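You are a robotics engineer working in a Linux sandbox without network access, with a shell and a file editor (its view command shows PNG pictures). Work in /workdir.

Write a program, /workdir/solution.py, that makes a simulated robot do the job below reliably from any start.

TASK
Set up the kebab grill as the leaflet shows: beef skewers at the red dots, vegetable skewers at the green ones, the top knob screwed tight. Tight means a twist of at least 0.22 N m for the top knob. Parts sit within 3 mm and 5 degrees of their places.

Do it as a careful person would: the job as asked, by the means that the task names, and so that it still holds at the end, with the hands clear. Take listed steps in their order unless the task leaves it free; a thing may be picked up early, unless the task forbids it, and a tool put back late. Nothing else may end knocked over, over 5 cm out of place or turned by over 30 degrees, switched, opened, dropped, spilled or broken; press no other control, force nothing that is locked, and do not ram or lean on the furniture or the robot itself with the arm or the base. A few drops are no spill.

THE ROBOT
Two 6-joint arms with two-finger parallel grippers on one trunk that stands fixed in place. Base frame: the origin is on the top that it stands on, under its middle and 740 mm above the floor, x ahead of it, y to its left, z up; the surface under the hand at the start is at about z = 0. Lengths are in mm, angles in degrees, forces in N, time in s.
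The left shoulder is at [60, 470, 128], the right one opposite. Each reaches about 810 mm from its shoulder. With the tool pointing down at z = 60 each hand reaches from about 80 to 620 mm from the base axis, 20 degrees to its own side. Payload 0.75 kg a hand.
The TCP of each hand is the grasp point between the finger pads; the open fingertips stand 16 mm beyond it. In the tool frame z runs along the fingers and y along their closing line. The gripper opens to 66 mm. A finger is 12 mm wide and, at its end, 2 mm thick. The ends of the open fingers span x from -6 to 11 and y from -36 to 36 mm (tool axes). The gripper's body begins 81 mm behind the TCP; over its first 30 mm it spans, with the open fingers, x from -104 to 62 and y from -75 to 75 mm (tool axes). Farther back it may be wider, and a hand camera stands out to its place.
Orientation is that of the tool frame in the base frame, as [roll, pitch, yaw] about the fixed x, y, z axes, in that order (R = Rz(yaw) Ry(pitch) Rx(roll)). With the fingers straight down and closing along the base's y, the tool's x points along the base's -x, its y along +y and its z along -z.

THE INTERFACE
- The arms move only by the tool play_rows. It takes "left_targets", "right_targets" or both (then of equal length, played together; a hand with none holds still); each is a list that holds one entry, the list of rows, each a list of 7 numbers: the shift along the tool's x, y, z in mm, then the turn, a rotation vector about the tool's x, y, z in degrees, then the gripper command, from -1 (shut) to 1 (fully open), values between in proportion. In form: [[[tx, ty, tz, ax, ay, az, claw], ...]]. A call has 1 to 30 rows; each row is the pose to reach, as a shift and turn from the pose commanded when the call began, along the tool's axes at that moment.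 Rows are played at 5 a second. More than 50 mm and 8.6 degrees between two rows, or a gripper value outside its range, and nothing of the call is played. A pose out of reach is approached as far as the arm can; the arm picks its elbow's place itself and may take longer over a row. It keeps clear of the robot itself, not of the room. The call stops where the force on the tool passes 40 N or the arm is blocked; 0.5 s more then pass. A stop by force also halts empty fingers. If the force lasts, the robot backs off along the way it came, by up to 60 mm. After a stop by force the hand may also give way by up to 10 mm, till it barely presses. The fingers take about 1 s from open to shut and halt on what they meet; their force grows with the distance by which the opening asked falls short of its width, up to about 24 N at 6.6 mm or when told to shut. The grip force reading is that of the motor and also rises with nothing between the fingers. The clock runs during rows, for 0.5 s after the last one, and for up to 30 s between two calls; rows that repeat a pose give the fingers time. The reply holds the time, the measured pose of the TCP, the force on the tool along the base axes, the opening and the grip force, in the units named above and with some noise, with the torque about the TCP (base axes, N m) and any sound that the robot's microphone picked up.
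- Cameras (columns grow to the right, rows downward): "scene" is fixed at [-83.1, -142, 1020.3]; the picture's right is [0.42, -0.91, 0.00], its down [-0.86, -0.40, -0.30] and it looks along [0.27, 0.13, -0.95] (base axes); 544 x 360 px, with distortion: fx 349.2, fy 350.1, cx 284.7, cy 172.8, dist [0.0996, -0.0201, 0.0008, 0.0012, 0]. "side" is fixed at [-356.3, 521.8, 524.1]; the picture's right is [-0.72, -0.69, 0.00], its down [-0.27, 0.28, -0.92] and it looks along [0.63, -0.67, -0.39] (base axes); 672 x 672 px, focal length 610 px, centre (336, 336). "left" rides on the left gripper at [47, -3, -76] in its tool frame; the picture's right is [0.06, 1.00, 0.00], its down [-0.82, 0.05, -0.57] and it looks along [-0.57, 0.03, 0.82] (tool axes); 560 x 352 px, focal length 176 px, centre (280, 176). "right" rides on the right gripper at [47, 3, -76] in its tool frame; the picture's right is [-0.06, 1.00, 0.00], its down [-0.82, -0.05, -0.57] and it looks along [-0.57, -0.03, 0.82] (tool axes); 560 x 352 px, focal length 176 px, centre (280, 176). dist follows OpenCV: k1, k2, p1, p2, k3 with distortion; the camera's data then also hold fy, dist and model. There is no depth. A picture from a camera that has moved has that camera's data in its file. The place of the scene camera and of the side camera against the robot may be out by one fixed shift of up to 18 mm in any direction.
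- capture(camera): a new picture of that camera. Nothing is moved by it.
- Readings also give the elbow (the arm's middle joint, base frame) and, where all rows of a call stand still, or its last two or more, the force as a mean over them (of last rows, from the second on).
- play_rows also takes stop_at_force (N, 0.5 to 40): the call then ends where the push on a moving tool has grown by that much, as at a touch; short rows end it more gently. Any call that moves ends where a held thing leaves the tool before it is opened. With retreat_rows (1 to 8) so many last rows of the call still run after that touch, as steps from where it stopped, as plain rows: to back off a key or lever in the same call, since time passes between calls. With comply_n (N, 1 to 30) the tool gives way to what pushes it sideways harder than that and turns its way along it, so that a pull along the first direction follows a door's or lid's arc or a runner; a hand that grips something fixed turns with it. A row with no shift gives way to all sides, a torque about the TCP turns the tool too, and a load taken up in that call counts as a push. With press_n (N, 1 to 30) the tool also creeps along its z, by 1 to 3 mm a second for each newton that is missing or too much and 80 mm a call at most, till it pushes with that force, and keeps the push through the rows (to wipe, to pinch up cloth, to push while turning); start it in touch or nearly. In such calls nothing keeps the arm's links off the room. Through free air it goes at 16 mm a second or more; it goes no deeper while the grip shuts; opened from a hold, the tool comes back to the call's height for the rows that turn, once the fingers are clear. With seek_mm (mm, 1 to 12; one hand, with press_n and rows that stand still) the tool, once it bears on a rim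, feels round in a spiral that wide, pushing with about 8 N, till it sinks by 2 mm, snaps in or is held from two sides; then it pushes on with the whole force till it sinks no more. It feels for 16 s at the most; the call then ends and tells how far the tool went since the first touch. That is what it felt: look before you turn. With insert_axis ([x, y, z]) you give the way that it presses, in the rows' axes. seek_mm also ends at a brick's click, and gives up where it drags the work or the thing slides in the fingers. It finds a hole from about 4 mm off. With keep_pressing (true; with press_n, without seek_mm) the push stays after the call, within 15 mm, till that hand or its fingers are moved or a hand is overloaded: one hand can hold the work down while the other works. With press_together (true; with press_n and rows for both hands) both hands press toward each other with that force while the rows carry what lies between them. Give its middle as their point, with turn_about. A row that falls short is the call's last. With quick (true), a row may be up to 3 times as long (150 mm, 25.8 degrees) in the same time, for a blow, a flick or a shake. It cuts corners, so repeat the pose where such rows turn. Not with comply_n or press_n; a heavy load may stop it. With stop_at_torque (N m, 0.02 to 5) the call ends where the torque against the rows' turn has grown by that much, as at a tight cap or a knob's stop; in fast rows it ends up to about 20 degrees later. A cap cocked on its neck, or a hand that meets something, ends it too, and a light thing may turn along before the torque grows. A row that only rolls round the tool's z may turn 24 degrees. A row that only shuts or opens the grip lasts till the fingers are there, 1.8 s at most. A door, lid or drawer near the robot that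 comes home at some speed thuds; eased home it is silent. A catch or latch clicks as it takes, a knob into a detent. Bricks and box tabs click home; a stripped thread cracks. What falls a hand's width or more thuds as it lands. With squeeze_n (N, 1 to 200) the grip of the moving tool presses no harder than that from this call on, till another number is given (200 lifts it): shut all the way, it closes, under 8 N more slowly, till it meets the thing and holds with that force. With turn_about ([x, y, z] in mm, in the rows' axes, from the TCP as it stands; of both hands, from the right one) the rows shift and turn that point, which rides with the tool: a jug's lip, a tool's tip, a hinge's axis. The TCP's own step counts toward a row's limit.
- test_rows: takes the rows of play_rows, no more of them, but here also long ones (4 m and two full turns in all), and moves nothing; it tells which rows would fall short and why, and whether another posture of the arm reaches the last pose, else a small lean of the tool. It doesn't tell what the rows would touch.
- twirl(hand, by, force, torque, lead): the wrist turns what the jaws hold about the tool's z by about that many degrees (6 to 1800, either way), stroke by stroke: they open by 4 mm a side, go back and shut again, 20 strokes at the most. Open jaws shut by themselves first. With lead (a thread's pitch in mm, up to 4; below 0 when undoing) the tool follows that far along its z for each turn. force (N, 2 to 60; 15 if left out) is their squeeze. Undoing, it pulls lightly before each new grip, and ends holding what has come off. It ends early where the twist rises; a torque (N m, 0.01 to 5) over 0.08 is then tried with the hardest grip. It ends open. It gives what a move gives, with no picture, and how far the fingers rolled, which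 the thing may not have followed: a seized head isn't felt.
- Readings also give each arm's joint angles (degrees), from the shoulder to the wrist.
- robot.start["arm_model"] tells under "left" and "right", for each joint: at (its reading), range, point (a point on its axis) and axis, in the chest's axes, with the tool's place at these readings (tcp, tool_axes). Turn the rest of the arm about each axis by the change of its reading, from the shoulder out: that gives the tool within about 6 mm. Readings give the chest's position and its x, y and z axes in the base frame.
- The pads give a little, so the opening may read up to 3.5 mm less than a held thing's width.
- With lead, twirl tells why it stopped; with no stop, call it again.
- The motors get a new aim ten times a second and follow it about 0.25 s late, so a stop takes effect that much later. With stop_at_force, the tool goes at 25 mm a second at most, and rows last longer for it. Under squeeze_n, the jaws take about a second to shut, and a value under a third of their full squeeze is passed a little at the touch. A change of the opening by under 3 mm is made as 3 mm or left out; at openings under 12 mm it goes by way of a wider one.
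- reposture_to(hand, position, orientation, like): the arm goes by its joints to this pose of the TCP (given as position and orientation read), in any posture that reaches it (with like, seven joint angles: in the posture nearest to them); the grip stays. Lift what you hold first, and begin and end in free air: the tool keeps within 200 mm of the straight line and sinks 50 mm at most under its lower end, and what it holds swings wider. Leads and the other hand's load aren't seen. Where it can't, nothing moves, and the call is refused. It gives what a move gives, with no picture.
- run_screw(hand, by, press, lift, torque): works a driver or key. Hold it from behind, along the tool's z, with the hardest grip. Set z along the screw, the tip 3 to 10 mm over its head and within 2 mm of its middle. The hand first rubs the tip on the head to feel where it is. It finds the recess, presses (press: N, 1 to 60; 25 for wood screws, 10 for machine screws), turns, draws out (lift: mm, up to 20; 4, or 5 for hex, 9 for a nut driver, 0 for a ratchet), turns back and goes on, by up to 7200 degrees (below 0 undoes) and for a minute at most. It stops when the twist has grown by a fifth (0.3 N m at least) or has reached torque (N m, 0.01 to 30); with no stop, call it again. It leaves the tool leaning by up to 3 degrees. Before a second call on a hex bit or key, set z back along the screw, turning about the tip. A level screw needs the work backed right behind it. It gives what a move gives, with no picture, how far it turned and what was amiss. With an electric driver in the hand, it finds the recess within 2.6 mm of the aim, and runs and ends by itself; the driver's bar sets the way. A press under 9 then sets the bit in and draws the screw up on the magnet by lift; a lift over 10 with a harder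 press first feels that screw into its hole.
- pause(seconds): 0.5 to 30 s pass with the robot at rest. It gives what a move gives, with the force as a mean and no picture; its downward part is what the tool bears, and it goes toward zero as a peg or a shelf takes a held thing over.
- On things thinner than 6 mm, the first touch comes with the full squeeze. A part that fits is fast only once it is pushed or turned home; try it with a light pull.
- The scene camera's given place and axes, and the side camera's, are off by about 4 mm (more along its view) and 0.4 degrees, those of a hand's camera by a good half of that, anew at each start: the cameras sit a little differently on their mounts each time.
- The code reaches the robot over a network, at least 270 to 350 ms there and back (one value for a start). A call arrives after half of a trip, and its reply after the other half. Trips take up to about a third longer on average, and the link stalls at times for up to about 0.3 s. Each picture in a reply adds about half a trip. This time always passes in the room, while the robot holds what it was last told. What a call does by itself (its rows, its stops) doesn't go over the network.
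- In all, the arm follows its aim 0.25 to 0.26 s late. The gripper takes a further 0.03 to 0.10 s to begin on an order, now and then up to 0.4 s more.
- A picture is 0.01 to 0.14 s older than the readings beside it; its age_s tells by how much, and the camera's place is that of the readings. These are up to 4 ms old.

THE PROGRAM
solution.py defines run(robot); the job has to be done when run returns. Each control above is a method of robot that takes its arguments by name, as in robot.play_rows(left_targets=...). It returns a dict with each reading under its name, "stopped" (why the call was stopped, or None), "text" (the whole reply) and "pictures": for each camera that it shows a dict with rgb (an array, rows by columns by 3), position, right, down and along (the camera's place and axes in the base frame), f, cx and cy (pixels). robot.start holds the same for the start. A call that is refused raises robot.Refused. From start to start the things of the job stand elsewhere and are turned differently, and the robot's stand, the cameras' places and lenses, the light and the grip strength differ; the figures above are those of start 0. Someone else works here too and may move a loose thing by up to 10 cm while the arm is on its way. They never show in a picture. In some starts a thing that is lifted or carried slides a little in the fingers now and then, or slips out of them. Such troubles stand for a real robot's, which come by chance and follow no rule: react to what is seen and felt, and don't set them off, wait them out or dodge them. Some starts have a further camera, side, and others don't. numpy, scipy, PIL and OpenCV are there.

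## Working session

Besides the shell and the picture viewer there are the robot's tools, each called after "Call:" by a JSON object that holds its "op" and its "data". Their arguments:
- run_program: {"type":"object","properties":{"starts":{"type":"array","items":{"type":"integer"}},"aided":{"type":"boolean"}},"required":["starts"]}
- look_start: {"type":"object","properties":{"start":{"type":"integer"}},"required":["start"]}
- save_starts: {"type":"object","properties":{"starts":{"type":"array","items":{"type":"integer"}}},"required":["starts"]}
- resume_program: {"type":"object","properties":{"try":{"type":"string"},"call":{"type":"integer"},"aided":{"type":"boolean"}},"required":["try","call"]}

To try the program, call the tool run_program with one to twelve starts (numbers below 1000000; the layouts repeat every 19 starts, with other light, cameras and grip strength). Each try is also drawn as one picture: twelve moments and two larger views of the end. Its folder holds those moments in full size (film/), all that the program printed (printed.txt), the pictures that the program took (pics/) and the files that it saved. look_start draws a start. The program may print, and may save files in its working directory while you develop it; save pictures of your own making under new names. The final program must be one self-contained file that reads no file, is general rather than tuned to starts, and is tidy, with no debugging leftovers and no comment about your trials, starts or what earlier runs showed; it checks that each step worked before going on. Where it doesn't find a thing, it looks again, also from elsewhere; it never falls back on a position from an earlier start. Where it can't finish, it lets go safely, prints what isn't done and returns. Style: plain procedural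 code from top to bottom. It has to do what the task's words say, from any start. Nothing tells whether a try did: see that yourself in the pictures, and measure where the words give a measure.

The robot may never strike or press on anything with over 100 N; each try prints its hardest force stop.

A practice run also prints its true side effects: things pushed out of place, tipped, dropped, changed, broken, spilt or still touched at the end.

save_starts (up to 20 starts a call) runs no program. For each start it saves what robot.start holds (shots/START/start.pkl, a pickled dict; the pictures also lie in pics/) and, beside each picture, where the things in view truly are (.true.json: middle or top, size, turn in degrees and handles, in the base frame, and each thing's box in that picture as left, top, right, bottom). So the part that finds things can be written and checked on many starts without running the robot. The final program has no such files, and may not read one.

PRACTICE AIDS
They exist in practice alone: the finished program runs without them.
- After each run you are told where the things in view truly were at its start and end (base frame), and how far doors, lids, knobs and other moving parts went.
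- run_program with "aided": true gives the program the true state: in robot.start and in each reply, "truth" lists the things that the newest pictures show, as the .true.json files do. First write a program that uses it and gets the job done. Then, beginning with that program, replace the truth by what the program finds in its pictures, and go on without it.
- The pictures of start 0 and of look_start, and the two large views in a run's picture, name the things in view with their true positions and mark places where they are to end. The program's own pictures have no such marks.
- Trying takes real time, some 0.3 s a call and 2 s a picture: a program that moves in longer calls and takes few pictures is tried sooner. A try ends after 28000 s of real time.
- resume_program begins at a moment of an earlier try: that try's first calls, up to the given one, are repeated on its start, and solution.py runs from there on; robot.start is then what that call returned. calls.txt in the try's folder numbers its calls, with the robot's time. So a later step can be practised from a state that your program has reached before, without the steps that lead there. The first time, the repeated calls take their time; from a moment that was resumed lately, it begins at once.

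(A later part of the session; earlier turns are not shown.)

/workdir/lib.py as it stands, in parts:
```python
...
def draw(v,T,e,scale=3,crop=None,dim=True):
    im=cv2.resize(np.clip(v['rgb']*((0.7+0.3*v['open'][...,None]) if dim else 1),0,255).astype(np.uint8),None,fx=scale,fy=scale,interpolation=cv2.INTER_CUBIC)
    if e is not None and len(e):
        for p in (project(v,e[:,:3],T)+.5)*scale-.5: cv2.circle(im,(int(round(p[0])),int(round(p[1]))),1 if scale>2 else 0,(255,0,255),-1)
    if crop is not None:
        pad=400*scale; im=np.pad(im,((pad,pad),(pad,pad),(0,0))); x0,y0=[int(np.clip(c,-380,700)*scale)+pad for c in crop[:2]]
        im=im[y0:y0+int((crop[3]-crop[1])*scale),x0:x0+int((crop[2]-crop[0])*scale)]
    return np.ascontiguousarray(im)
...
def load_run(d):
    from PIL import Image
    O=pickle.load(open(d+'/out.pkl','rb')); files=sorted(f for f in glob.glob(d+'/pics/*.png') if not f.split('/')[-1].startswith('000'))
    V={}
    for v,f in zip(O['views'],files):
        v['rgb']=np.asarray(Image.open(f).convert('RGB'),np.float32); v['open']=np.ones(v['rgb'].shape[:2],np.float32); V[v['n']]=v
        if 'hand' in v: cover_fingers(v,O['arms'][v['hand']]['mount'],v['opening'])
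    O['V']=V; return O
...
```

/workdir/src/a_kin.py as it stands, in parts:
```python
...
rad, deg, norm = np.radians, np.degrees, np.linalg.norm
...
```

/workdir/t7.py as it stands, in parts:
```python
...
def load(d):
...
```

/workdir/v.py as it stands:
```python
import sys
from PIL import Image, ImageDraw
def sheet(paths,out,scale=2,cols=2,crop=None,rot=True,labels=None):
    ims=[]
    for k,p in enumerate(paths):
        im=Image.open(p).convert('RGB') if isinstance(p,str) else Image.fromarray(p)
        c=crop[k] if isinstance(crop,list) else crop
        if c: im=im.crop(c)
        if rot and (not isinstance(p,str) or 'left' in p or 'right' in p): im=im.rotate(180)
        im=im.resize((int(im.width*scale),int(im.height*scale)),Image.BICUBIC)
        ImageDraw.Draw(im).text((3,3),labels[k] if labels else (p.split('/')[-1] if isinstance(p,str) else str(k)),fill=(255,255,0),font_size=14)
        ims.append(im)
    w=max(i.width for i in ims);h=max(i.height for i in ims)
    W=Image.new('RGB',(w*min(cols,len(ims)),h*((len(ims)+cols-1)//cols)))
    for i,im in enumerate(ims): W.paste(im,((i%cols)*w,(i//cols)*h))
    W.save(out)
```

```bash
cd /workdir && cat > t62.py <<'E'
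from lib import *
for d in sorted(glob.glob('runs/00[789]_start*')+glob.glob('runs/010_start*')):
    try: O=pickle.load(open(d+'/out.pkl','rb')); TR=O['truth']
    except Exception: continue
    first=None; seen=set(); out=[]
    for n in sorted(TR):
        if not TR[n]: continue
        if first is None: first=TR[n]; continue
        for t in TR[n]:
            same=[u for u in first if u['name']==t['name']]
            if not same: continue
            dd=min(norm(np.array(u['centre'])-t['centre']) for u in same); u=min(same,key=lambda u:norm(np.array(u['centre'])-t['centre']))
            if dd>4 and abs(u['centre'][2]-t['centre'][2])<1 and t.get('tilt',0)<3 and t['name'] not in seen:
                seen.add(t['name']); out.append('p%d %s %.0f'%(n,t['name'],dd))
    print(d[5:],out)
O=pickle.load(open('runs/010_start47/out.pkl','rb'))
for n in (1,18,39): print([t['centre'][:2] for t in O['truth'][n] if 'skewer' in t['name']])
E
python t62.py; grep -h "survey be" runs/010_start47/log.txt | cut -c1-100
```

```text
007_start0 ['p20 kebab grill base 5']
007_start12 []
007_start5 []
008_start0 []
008_start11 []
008_start12 []
008_start3 []
008_start5 []
008_start9 []
009_start20 ['p42 drip cup 5']
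009_start21 ['p2 kebab grill base 61']
009_start23 []
009_start33 []
009_start34 ['p26 drip cup 16']
009_start35 []
009_start36 []
010_start38 ['p32 drip cup 17', 'p48 heater collar 412']
010_start39 ['p33 drip cup 8', 'p38 heater collar 116']
010_start40 []
010_start41 ['p30 drip cup 5', 'p46 vegetable skewer 4']
010_start43 []
010_start44 []
010_start46 ['p27 drip cup 7']
010_start47 []
010_start49 []
010_start56 ['p20 drip cup 53']
[[276.0, 251.0], [274.0, 189.0], [336.0, 186.0], [338.0, 248.0], [400.0, 246.0], [398.0, 184.0]]
[[276.0, 251.0], [274.0, 189.0], [336.0, 186.0], [338.0, 248.0], [400.0, 246.0], [398.0, 184.0]]
[[276.0, 251.0], [274.0, 189.0], [336.0, 186.0], [338.0, 248.0], [400.0, 246.0], [398.0, 184.0]]
49 152s p18 survey be411,252 be345,194 be287,259 ve349,255 ve407,190 ve283,197 st580,197 gu472,-60 c
```

```bash
cd /workdir && sed -n '/MOUNT knob/,$p' runs/009_start33/log.txt | cut -d' ' -f1,3- | sed 's/  */ /g' | cut -c1-130; cat > t63.py <<'E'
from lib import *
ims=[];labs=[]
for d,ns in (('009_start33',(83,84,85,90)),('010_start49',(68,69)),('010_start47',(67,68)),('009_start35',(102,103))):
    O=load_run('runs/'+d)
    for n in ns:
        v=O['V'][n]; ims.append(draw(v,None,None,3,(220,95,340,235),False)); labs.append('%s p%d'%(d[-2:],n))
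sheet([np.uint8(255*(i/255.)**.6) for i in ims],'view/a.png',1,5,rot=False,labels=labs)
E
python t63.py
```

```text
432 p81 MOUNT knob 1 None right 11.97 20.00 over [ 33. 28.8 92.2 8.9 40.2 157.1]
436 p82 locate knob 1 0.97 [-0.2 0.6 -0.7]
438 p83 locate knob 1 0.60 [-0. 0.4 -0.3]
438 p83 both [ 0.1 -0.2 0.5]
443 p83 shut [-0.7 -0.9 -0.9] 31.10 32.90
444 p83 bring True 17.59 [ 63.7 29.4 37. 7.9 95.3 158.4]
446 p84 hold knob 0.48 [ 1.9 -0.2 0.3] [-0.1 -0.1 0. ]
446 p84 base 0.00 0 [0. 0. 0. 0.]
447 p84 at 14.00 [ 0.8 0.1 14.3] [3.4 7.3 3.9]
450 p84 at -3.00 [-0.2 0.7 6.7] [3.2 6.8 6.4]
451 p84 wiggle 1.50 -1.70 [ 0.7 0.7 -0.1]
452 p84 at -3.00 [-0.8 -0.9 -1.6] [3. 5. 2.5]
453 p84 at -7.00 [-0.7 -0.9 -1.6] [2.4 4.7 4.5]
454 p84 at -2.07 [-0.8 -1. -1.4] [-2.8 -6.3 -4. ]
456 p84 CHECKPOINT knob on
456 p84 range 170.00 350.00 -2.95 0
460 p85 knob at 0.70 [ 0. -0.2 -0.8]
463 p86 knob at 0.37 [ 0.4 0.5 -1.4]
466 p86 stroke 0 False -3.57 [ 1.4 -0.7 -1.3] [-4.6 4.3 -2.8] [-16. -4. 12.] 30.80
472 p86 stroke 1 False -4.20 [ 0.1 -0.2 -3.3] [-5.9 7.2 -4.8] [-26. -16. 11.] 30.50
478 p86 stroke 2 False -4.82 [-0.3 -0.4 -3.1] [-3.2 5.9 -2.8] [ -4. -11. 9.] 30.50
482 p87 knob at 0.29 [-3.2 1.9 -5.1]
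485 p87 stroke 3 False -5.45 [-1.3 -0. -3.4] [-3.9 2.8 -0.5] [-1. 9. 9.] 30.50
493 p87 stroke 4 False -6.07 [ -2. 0.4 -12. ] [-7.9 8.3 -9.7] [-22. -18. 10.] 30.20
501 p87 stroke 5 False -6.70 [-1.9 -0.1 -7.8] [-4.7 4.1 -0.9] [-19. -24. 11.] 30.50
505 p88 knob at 0.25 [-1.1 1.1 -8.7]
508 p88 stroke 6 False -7.32 [-0.1 -0.1 -8.4] [-4.6 7.7 -5.2] [-30. -23. 13.] 30.50
514 p88 stroke 7 False -7.95 [-0.8 -0.1 -8.5] [-4.5 5.6 -4. ] [-13. -25. 12.] 30.50
520 p88 stroke 8 False -8.57 [-0.4 0.1 -9.1] [-4. 6.3 -1.2] [-25. -8. 11.] 30.50
524 p89 knob at 0.31 [-0.1 0.5 -9.4]
527 p89 stroke 9 False -9.20 [ -0.2 -0.1 -10.3] [-3.1 3. -0.7] [26. 3. 12.] 30.50
533 p89 stroke 10 False -9.82 [ 1.1 -0.2 -11.1] [-5. 4.6 -5.1] [-15. -24. 12.] 30.50
539 p89 stroke 11 False -10.45 [ 0.9 -0.4 -10.7] [-4.6 6. -0.9] [-30. -3. 13.] 30.50
543 p90 knob at 0.32 [ 1.4 0.1 -11.4]
545 p90 play_rows | stopped in row 6 (left hand): the torque grew by the amount asked; the commanded pose is now the measured one 
545 p90 stroke 12 True -11.07 [ -1.1 0.5 -11.1] [ 0.3 3.2 -4.5] [-24. -7. -41.] 30.50
545 p90 TIGHT True
545 p90 CHECKPOINT knob 1
546 p90 more 0 [ 10. 1. -18.] [ 0. -0.2 0.4 -0.1 -0.4 0.4] [ 0.1 -0. 0.4] 30.50 0
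547 p90 more 3 [-5. -1. 37.] [ 0.1 -0.5 0.7 -0.3 -0.7 2. ] [-0.2 -0.2 -0.9] 30.50 0
548 p90 more 6 [-3. -1. 40.] [ 0. -0.6 1.1 -0.2 -1. 1.9] [-0.1 0. -3.9] 30.50 0
549 p90 more 9 [ 3. -5. 48.] [ 0. -0.4 0.6 -0.2 -0.5 2. ] [-0.4 -0. -6.9] 30.50 0
550 p90 more 12 [-20. 6. 51.] [ 0.2 -0.9 1.5 -0.5 -1.4 2.4] [ 0.1 -0. -9.4] 30.50 0
551 p90 more 15 [ 4. -4. 57.] [ 0.1 -0.8 1.3 -0.3 -1.2 2.3] [ -0. 0.1 -12.5] 30.50 0
552 p90 more 18 [-17. 10. 56.] [ 0.2 -0.7 1. -0.5 -1. 2.5] [ -0.1 -0. -15.5] 30.80 0
553 p90 more 21 [-9. 14. 58.] [ 0.2 -0.5 0.7 -0.6 -0.6 2.5] [ -0.2 -0.2 -18.7] 31.10 0
554 p90 more 24 [-14. 4. 56.] [ 0.2 -0.3 0.4 -0.3 -0.4 2.5] [ -0.4 0. -21.7] 31.40 0
555 p90 more 27 [13. -3. 51.] [ 0.4 -0.4 0.7 -0.6 -0.9 2.6] [ -0. 0. -24.6] 31.60 0
556 p90 more 30 [-6. 14. 50.] [ 0.4 -0.5 0.8 -0.4 -1.2 2.3] [ 0.1 0.3 -27.9] 31.90 0
557 p90 more 33 [19. 0. 46.] [ 0.4 -0.2 0.4 -0.3 -1. 2.3] [ 0. 0.4 -31. ] 32.20 0
561 p91 base 1.00 15 [-0.4 0. -0. -0.1]
```

View /workdir/view/a.png

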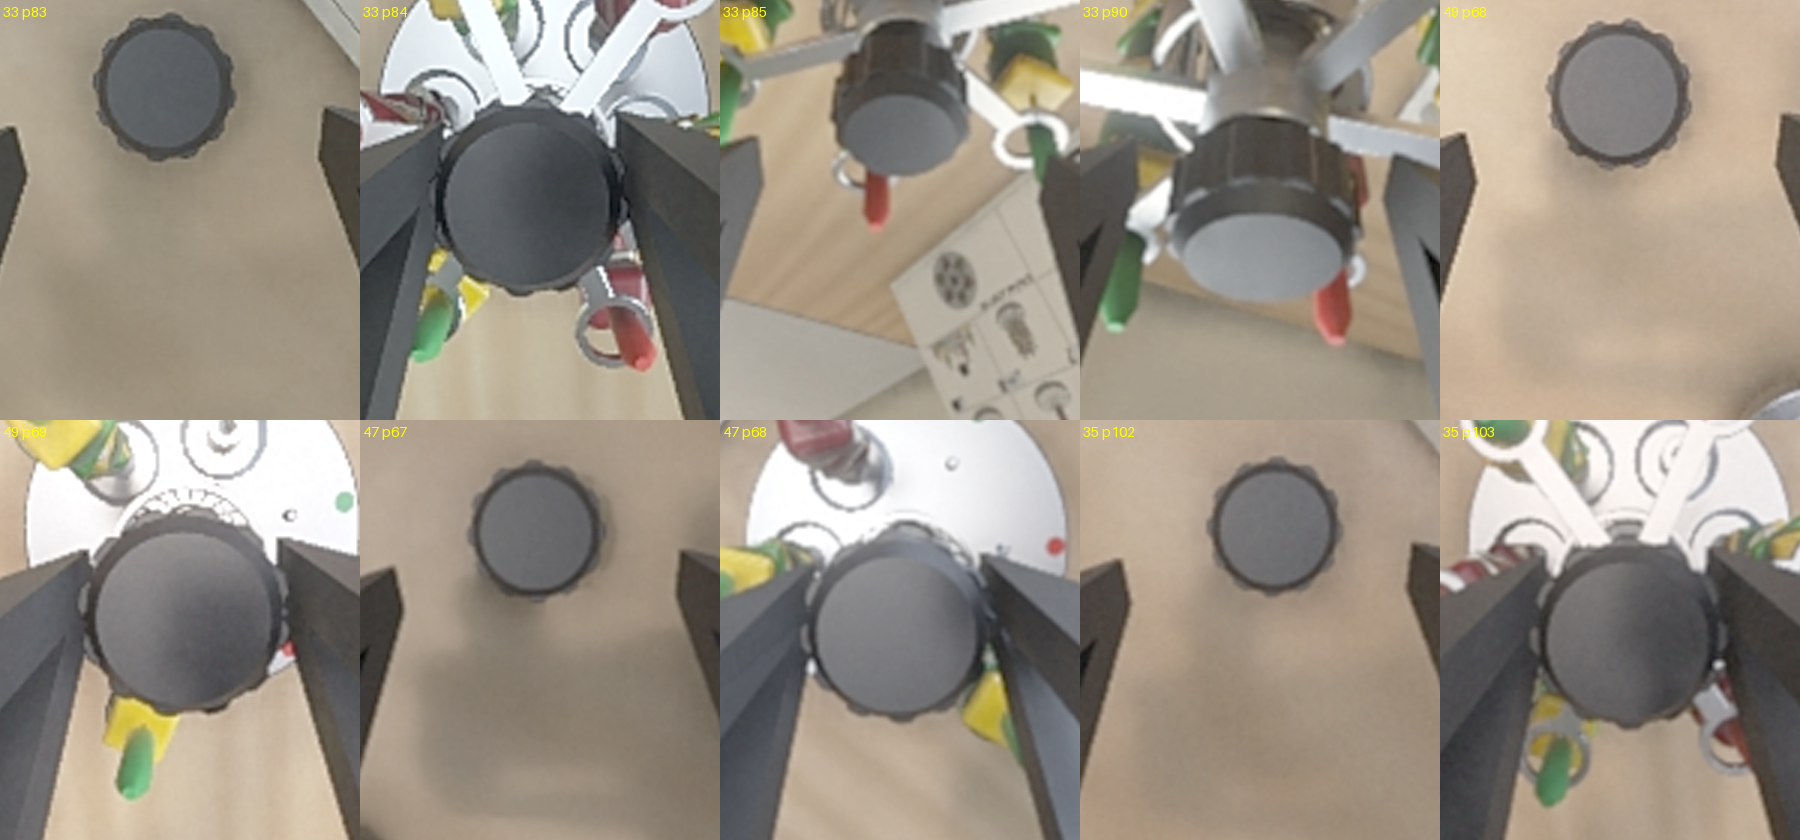

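```bash
cd /workdir && ls && wc -l src/* && cat src/a_kin.py src/b_plan.py
```

```text
bak
d1.txt
d2.txt
dimfit.py
dry.py
fake.py
lib.py
mk.sh
pics
replay.py
runs
shots
solution.py
src
start0
t1.py
t10.py
t11.py
t12.py
t13.py
t14.py
t15.py
t16.py
t17.py
t18.py
t19.py
t2.py
t20.py
t21.py
t22.py
t23.py
t24.py
t25.py
t26.py
t27.py
t28.py
t29.py
t3.py
t30.py
t31.py
t32.py
t33.py
t34.py
t35.py
t36.py
t37.py
t38.py
t39.py
t4.py
t40.py
t41.py
t42.py
t43.py
t44.py
t45.py
t5.py
t50.py
t51.py
t52.py
t53.py
t54.py
t55.py
t56.py
t57.py
t58.py
t59.py
t6.py
t60.py
t61.py
t62.py
t63.py
t7.py
t8.py
t9.py
v.py
view
views003.pkl
views003b.pkl
  113 src/a_kin.py
  165 src/b_plan.py
  159 src/c_see.py
  227 src/d_move.py
  122 src/e_cal.py
   33 src/exp2.py
   46 src/exp_common.py
  138 src/f_parts.py
  231 src/g_survey.py
  387 src/h_work.py
  112 src/kin.py
   47 src/vis0.py
   65 src/x_cal.py
   46 src/x_data.py
   41 src/x_dev.py
   32 src/y_exp1.py
   62 src/y_exp2.py
    9 src/y_full.py
 2035 total
import numpy as np
import cv2
from scipy import ndimage
from scipy.optimize import least_squares
from scipy.spatial.transform import Rotation

# ---------------------------------------------------------------- geometry and kinematics

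HANDS = ("left", "right")
OTHER = {"left": "right", "right": "left"}
SHOULDER = {"left": np.array([60.0, 470.0, 128.0]), "right": np.array([60.0, -470.0, 128.0])}
UPPER, BEND, FORE, TOOL = 305.85, np.radians(11.227), 300.0, 199.7
JOINT_LOW = np.radians([-168, -85, 27, -168, 14, -170.0])
JOINT_HIGH = np.radians([168, 66, 143, 168, 121, 170.0])
UP = np.array([0.0, 0.0, 1.0])
rad, deg, norm = np.radians, np.degrees, np.linalg.norm


def turn(axis, a):
    """Rotations by the angles a about coordinate axis 0, 1 or 2."""
    a = np.asarray(a, float)
    i, j = (axis + 1) % 3, (axis + 2) % 3
    R = np.zeros(a.shape + (3, 3))
    R[..., axis, axis] = 1
    R[..., i, i] = R[..., j, j] = np.cos(a)
    R[..., j, i] = np.sin(a)
    R[..., i, j] = -np.sin(a)
    return R


def frame(p=(0, 0, 0), R=np.eye(3)):
    p = np.asarray(p, float)
    T = np.zeros(np.broadcast_shapes(p.shape[:-1], R.shape[:-2]) + (4, 4))
    T[..., :3, :3], T[..., :3, 3], T[..., 3, 3] = R, p, 1
    return T


def inv(T):
    return np.linalg.inv(T)


def apply(T, P):
    return np.asarray(P, float) @ np.swapaxes(T[..., :3, :3], -1, -2) + (T[:3, 3] if T.ndim == 2 else T[:, None, :3, 3])


def rotvec(R):
    return Rotation.from_matrix(R).as_rotvec()


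def nudge(x):
    """Frame from a shift and a rotation vector."""
    return frame(x[:3], cv2.Rodrigues(np.array(x[3:6], float))[0])


def wrap(a, period=2 * np.pi):
    return (a + period / 2) % period - period / 2


def unit(v):
    return v / np.maximum(norm(v, axis=-1, keepdims=True), 1e-9)


def polar(r, a, z=0.0):
    return np.stack(np.broadcast_arrays(r * np.cos(a), r * np.sin(a), z), -1).astype(float)


def bearing(v):
    return np.arctan2(v[..., 1], v[..., 0])


def chain(h, q):
    """Elbow and wrist places and the rotations of upper arm, forearm, wrist and tool."""
    q = np.asarray(q, float)
    R1 = turn(2, q[..., 0]) @ turn(1, q[..., 1])
    R2 = R1 @ turn(1, q[..., 2]) @ turn(2, q[..., 3])
    R3 = R2 @ turn(1, q[..., 4])
    elbow = SHOULDER[h] + UPPER * (R1 @ np.array([np.sin(BEND), 0, np.cos(BEND)]))
    return elbow, elbow + FORE * R2[..., 2], R1, R2, R3, R3 @ turn(2, q[..., 5])


def fk(h, q):
    _, wrist, _, _, _, R = chain(h, q)
    return frame(wrist + TOOL * R[..., 2], R)


def ik(h, T):
    """Elbow-up joint angles for tool poses; out of reach the elbow comes out straight."""
    w = T[..., :3, 3] - TOOL * T[..., :3, 2] - SHOULDER[h]
    c = np.clip(((w * w).sum(-1) - UPPER ** 2 - FORE ** 2) / (2 * UPPER * FORE), -1, 1)
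    e = np.arccos(c)
    s = np.arctan2(np.hypot(w[..., 0], w[..., 1]), w[..., 2]) - np.arctan2(FORE * np.sin(e), UPPER + FORE * c)
    M = np.swapaxes(turn(2, bearing(w)) @ turn(1, s + e), -1, -2) @ T[..., :3, :3]
    return np.stack([bearing(w), s - BEND, e + BEND, np.arctan2(M[..., 1, 2], M[..., 0, 2]),
                     np.arccos(np.clip(M[..., 2, 2], -1, 1)), np.arctan2(M[..., 2, 1], -M[..., 2, 0])], -1)


def jacobian(h, q, point=None):
    elbow, wrist, R1, R2, R3, R = chain(h, q)
    point = wrist + TOOL * R[:, 2] if point is None else point
    axes = np.array([UP, R1[:, 1], R1[:, 1], R2[:, 2], R2[:, 1], R3[:, 2]])
    at = np.array([SHOULDER[h], SHOULDER[h], elbow, wrist, wrist, wrist])
    return np.vstack([np.cross(axes, point - at).T, axes.T])


def tool_axes(azimuth, tilt, roll=0.0):
    """Tool pointing down with its tip swung toward the azimuth; at roll 0 its camera hangs underneath."""
    return turn(2, azimuth) @ turn(1, np.pi - np.asarray(tilt)) @ turn(2, roll)


def read_pose(reply, h):
    return frame(reply[h + "_position"], Rotation.from_euler("xyz", reply[h + "_orientation"], degrees=True).as_matrix())


# ---------------------------------------------------------------- clearance and path planning

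arms = {h: {} for h in HANDS}
posts = {}      # name -> upright cylinders as rows of x, y, radius, foot, top
slabs = {}      # name -> (frame, half sizes) of a box
dice = np.random.default_rng(0)

BODY = np.array([[x, y, -86, 16] for x in (-10, 10) for y in np.linspace(-61, 61, 8)]
                + [[53, 0, -82, 11], [35, 0, -86, 6], [24, 0, -97, 9], [-14, 0, -117, 30], [-26, 0, -96, 16],
                   [0, 0, -160, 42], [0, 0, -200, 42], [-55, 0, -124, 16]]
                + [[x, y, z, 19] for x, z in ((-80, -122), (-96, -113)) for y in (-10, 10)], float)
LEVERS = np.array([500, 500, 400, 150, 220, 100.0])


def hand_balls(opening):
    """Balls (x, y, z, radius) that fill the fingers and the gripper, in the tool frame."""
    rows = []
    for z in (15, 11, 6, 0, -8, -17, -28, -40, -50, -64):
        grow = min(16 - z, 62) * 24 / 62
        r = 1 + grow / 2
        wide = max((6 + grow if z > -60 else 22) - r, 0)
        rows += [[x, s * (opening / 2 + r), z, r] for x in (-wide, 0, wide) for s in (-1, 1)]
    return np.vstack([rows, BODY])


def arm_balls(h, q, balls):
    """Centres and radii of the balls of the hand and the two links, for rows of joint angles."""
    elbow, wrist, _, _, _, R = chain(h, q)
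    hand = apply(frame(wrist + TOOL * R[..., 2], R), balls[:, :3])
    t = np.linspace(0, 1, 8)[None, :-1, None]
    fore = elbow[:, None] + t * (wrist - elbow)[:, None]
    upper = elbow[:, None] + t[:, 1:6] * (SHOULDER[h] - elbow)[:, None]
    return np.concatenate([hand, fore, upper], 1), np.r_[balls[:, 3], 55, 48, 32, 30, 30, 38, 42, np.full(5, 48)]


def arm_posts(h, q=None):
    """The arm without its load, as upright cylinders."""
    C, radii = arm_balls(h, (arms[h]["q"] if q is None else q)[None], hand_balls(arms[h]["opening"]))
    return np.c_[C[0, :, :2], radii, C[0, :, 2] - radii, C[0, :, 2] + radii]


def gap_to_posts(C, radii, rows):
    dr = np.hypot(C[..., 0, None] - rows[:, 0], C[..., 1, None] - rows[:, 1]) - rows[:, 2]
    dz = np.maximum(rows[:, 3] - C[..., 2, None], C[..., 2, None] - rows[:, 4])
    d = np.hypot(np.maximum(dr, 0), np.maximum(dz, 0)) + np.minimum(np.maximum(dr, dz), 0)
    return (d.min(-1) - radii).min(-1)


def joint_room(h, q):
    """How many degrees the joints are from the ends of their ranges, and the wrist from the waist's axis."""
    read = q - arms[h]["offset"]
    out = UPPER * np.sin(q[..., 1] + BEND) + FORE * np.sin(q[..., 1] + q[..., 2])
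    return np.minimum(deg(np.minimum(read - JOINT_LOW, JOINT_HIGH - read).min(-1)), (out - 65) / 5)


def clearance(h, q, balls=None, skip=(), give=0.0):
    """Least gap between the arm with its load and all else, for rows of joint angles; -99 outside the joints' ranges."""
    q = np.atleast_2d(q)
    gap = np.full(len(q), -99.0)
    ok = joint_room(h, q) >= -give
    if not ok.any():
        return gap
    if balls is None:
        balls = np.vstack([hand_balls(arms[h]["opening"]), arms[h]["load"]])
    C, radii = arm_balls(h, q[ok], balls)
    C = C.astype(np.float32)
    n = len(balls)
    least = (C[..., 2] - radii).min(1)
    rows = np.array([r for name, group in posts.items() if name not in skip for r in group], np.float32)
    least = np.minimum(least, gap_to_posts(C, radii, rows))
    least = np.minimum(least, gap_to_posts(C[:, :n], radii[:n], np.array(
        [[*SHOULDER[h][:2], 108, 0, 20], [*SHOULDER[h][:2], 70, 0, 175]], np.float32)))
    for name, (T, half) in slabs.items():
        if name not in skip:
            d = np.abs((C - T[:3, 3].astype(np.float32)) @ T[:3, :3].astype(np.float32)) - half
            least = np.minimum(least, (norm(np.maximum(d, 0), axis=-1) + np.minimum(d.max(-1), 0) - radii).min(1))
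    big = np.flatnonzero(radii[:n] > 8)
    own = norm(C[:, big, None] - C[:, None, [n + 1, n + 2, n + 3, n + 4, n + 7, n + 8, n + 9, n + 10]], axis=-1)
    least = np.minimum(least, 5 * (own - radii[big, None] - 30).min((1, 2)))
    mate = OTHER[h]
    if mate not in skip:
        D, sizes = arm_balls(mate, arms[mate]["q"][None], np.vstack([hand_balls(arms[mate]["opening"]), arms[mate]["load"]]))
        D, sizes = D[0, sizes > 4].astype(np.float32), sizes[sizes > 4]
        square = (C * C).sum(-1)[..., None] + (D * D).sum(-1) - 2 * C @ D.T
        least = np.minimum(least, ((np.sqrt(np.maximum(square, 0)) - sizes).min(-1) - radii).min(1) - 15)
    gap[ok] = least
    return gap


def find_path(h, start, goal, joints_of, weights, low, high, margin=20.0):
    """Joint angles along a clear path between two configurations, or None."""
    ends = np.array([start, goal])
    give = max(0.1 - joint_room(h, joints_of(ends)[0]), 0)
    slack = np.minimum(clearance(h, joints_of(ends), give=give), margin) - 1.5
    if slack[1] < -20:
        return None

    def between(a, b, step=12.0):
        return np.linspace(a, b, int(norm((b - a) * weights) / step) + 2)

    def clear(a, b):
        c = between(a, b)
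        q = joints_of(c)
        if np.abs(np.diff(q, axis=0)).max() > 0.5:
            return False
        need = np.minimum((slack + 0.15 * norm((c[:, None] - ends) * weights, axis=-1)).min(1), margin)
        return all((clearance(h, q[k::4], give=give) >= need[k::4]).all() for k in (2, 0, 1, 3) if k < len(q))

    route = [start, goal] if clear(start, goal) else None
    trees = [[(start, -1)], [(goal, -1)]]
    for n in range(0 if route else 500):
        tree, mate = trees[n % 2], trees[1 - n % 2]
        aim = dice.uniform(low, high)
        if n % 3:
            aim = np.clip(ends[0] + dice.uniform() * (ends[1] - ends[0]) + dice.normal(0, 130, len(aim)) / weights, low, high)
        i = int(np.argmin([norm((c - aim) * weights) for c, _ in tree]))
        aim = tree[i][0] + (aim - tree[i][0]) * min(1, dice.uniform(50, 220) / norm((aim - tree[i][0]) * weights))
        if not clear(tree[i][0], aim):
            continue
        tree.append((aim, i))
        j = int(np.argmin([norm((c - aim) * weights) for c, _ in mate]))
        if clear(aim, mate[j][0]):
            halves = []
            for t, k in ((tree, len(tree) - 1), (mate, j)):
                halves.append([])
                while k >= 0:
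                    halves[-1].append(t[k][0])
                    k = t[k][1]
            route = halves[n % 2][::-1] + halves[1 - n % 2]
            break
    if route is None:
        return None
    for _ in range(30 if len(route) > 2 else 0):
        i, j = sorted(dice.choice(len(route) - 1, 2, replace=False))
        a = route[i] + dice.uniform() * (route[i + 1] - route[i])
        b = route[j] + dice.uniform() * (route[j + 1] - route[j])
        if clear(a, b):
            route = route[:i + 1] + [a, b] + route[j + 1:]
    return joints_of(np.vstack([start] + [between(a, b, 5.0)[1:] for a, b in zip(route, route[1:])]))


def free_path(h, q, margin=20.0):
    return find_path(h, arms[h]["q"], q, lambda c: c, LEVERS, JOINT_LOW, JOINT_HIGH, margin)


def level_path(h, T, margin=20.0):
    """A path on which the tool turns about the vertical alone, so that its load stays upright."""
    now = fk(h, arms[h]["q"])
    spin = T[:3, :3] @ now[:3, :3].T
    angle = np.arctan2(spin[1, 0] - spin[0, 1], spin[0, 0] + spin[1, 1])
    lean = rotvec(turn(2, -angle) @ spin)
    for total in (angle, angle - np.sign(angle) * 2 * np.pi):
        start, goal = np.r_[now[:3, 3], 0, 0], np.r_[T[:3, 3], total, 1]

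        def joints_of(c):
            return ik(h, frame(c[:, :3], turn(2, c[:, 3]) @ Rotation.from_rotvec(c[:, 4:] * lean).as_matrix() @ now[:3, :3]))

        low = np.r_[np.minimum(start, goal)[:3] - [200, 200, 20], min(total, 0) - 1, 0]
        high = np.r_[np.maximum(start, goal)[:3] + [200, 200, 220], max(total, 0) + 1, 1]
        path = find_path(h, start, goal, joints_of, np.array([1, 1, 1, 170, 1 + 200 * norm(lean)]), low, high, margin)
        if path is not None:
            return path
    return None
```

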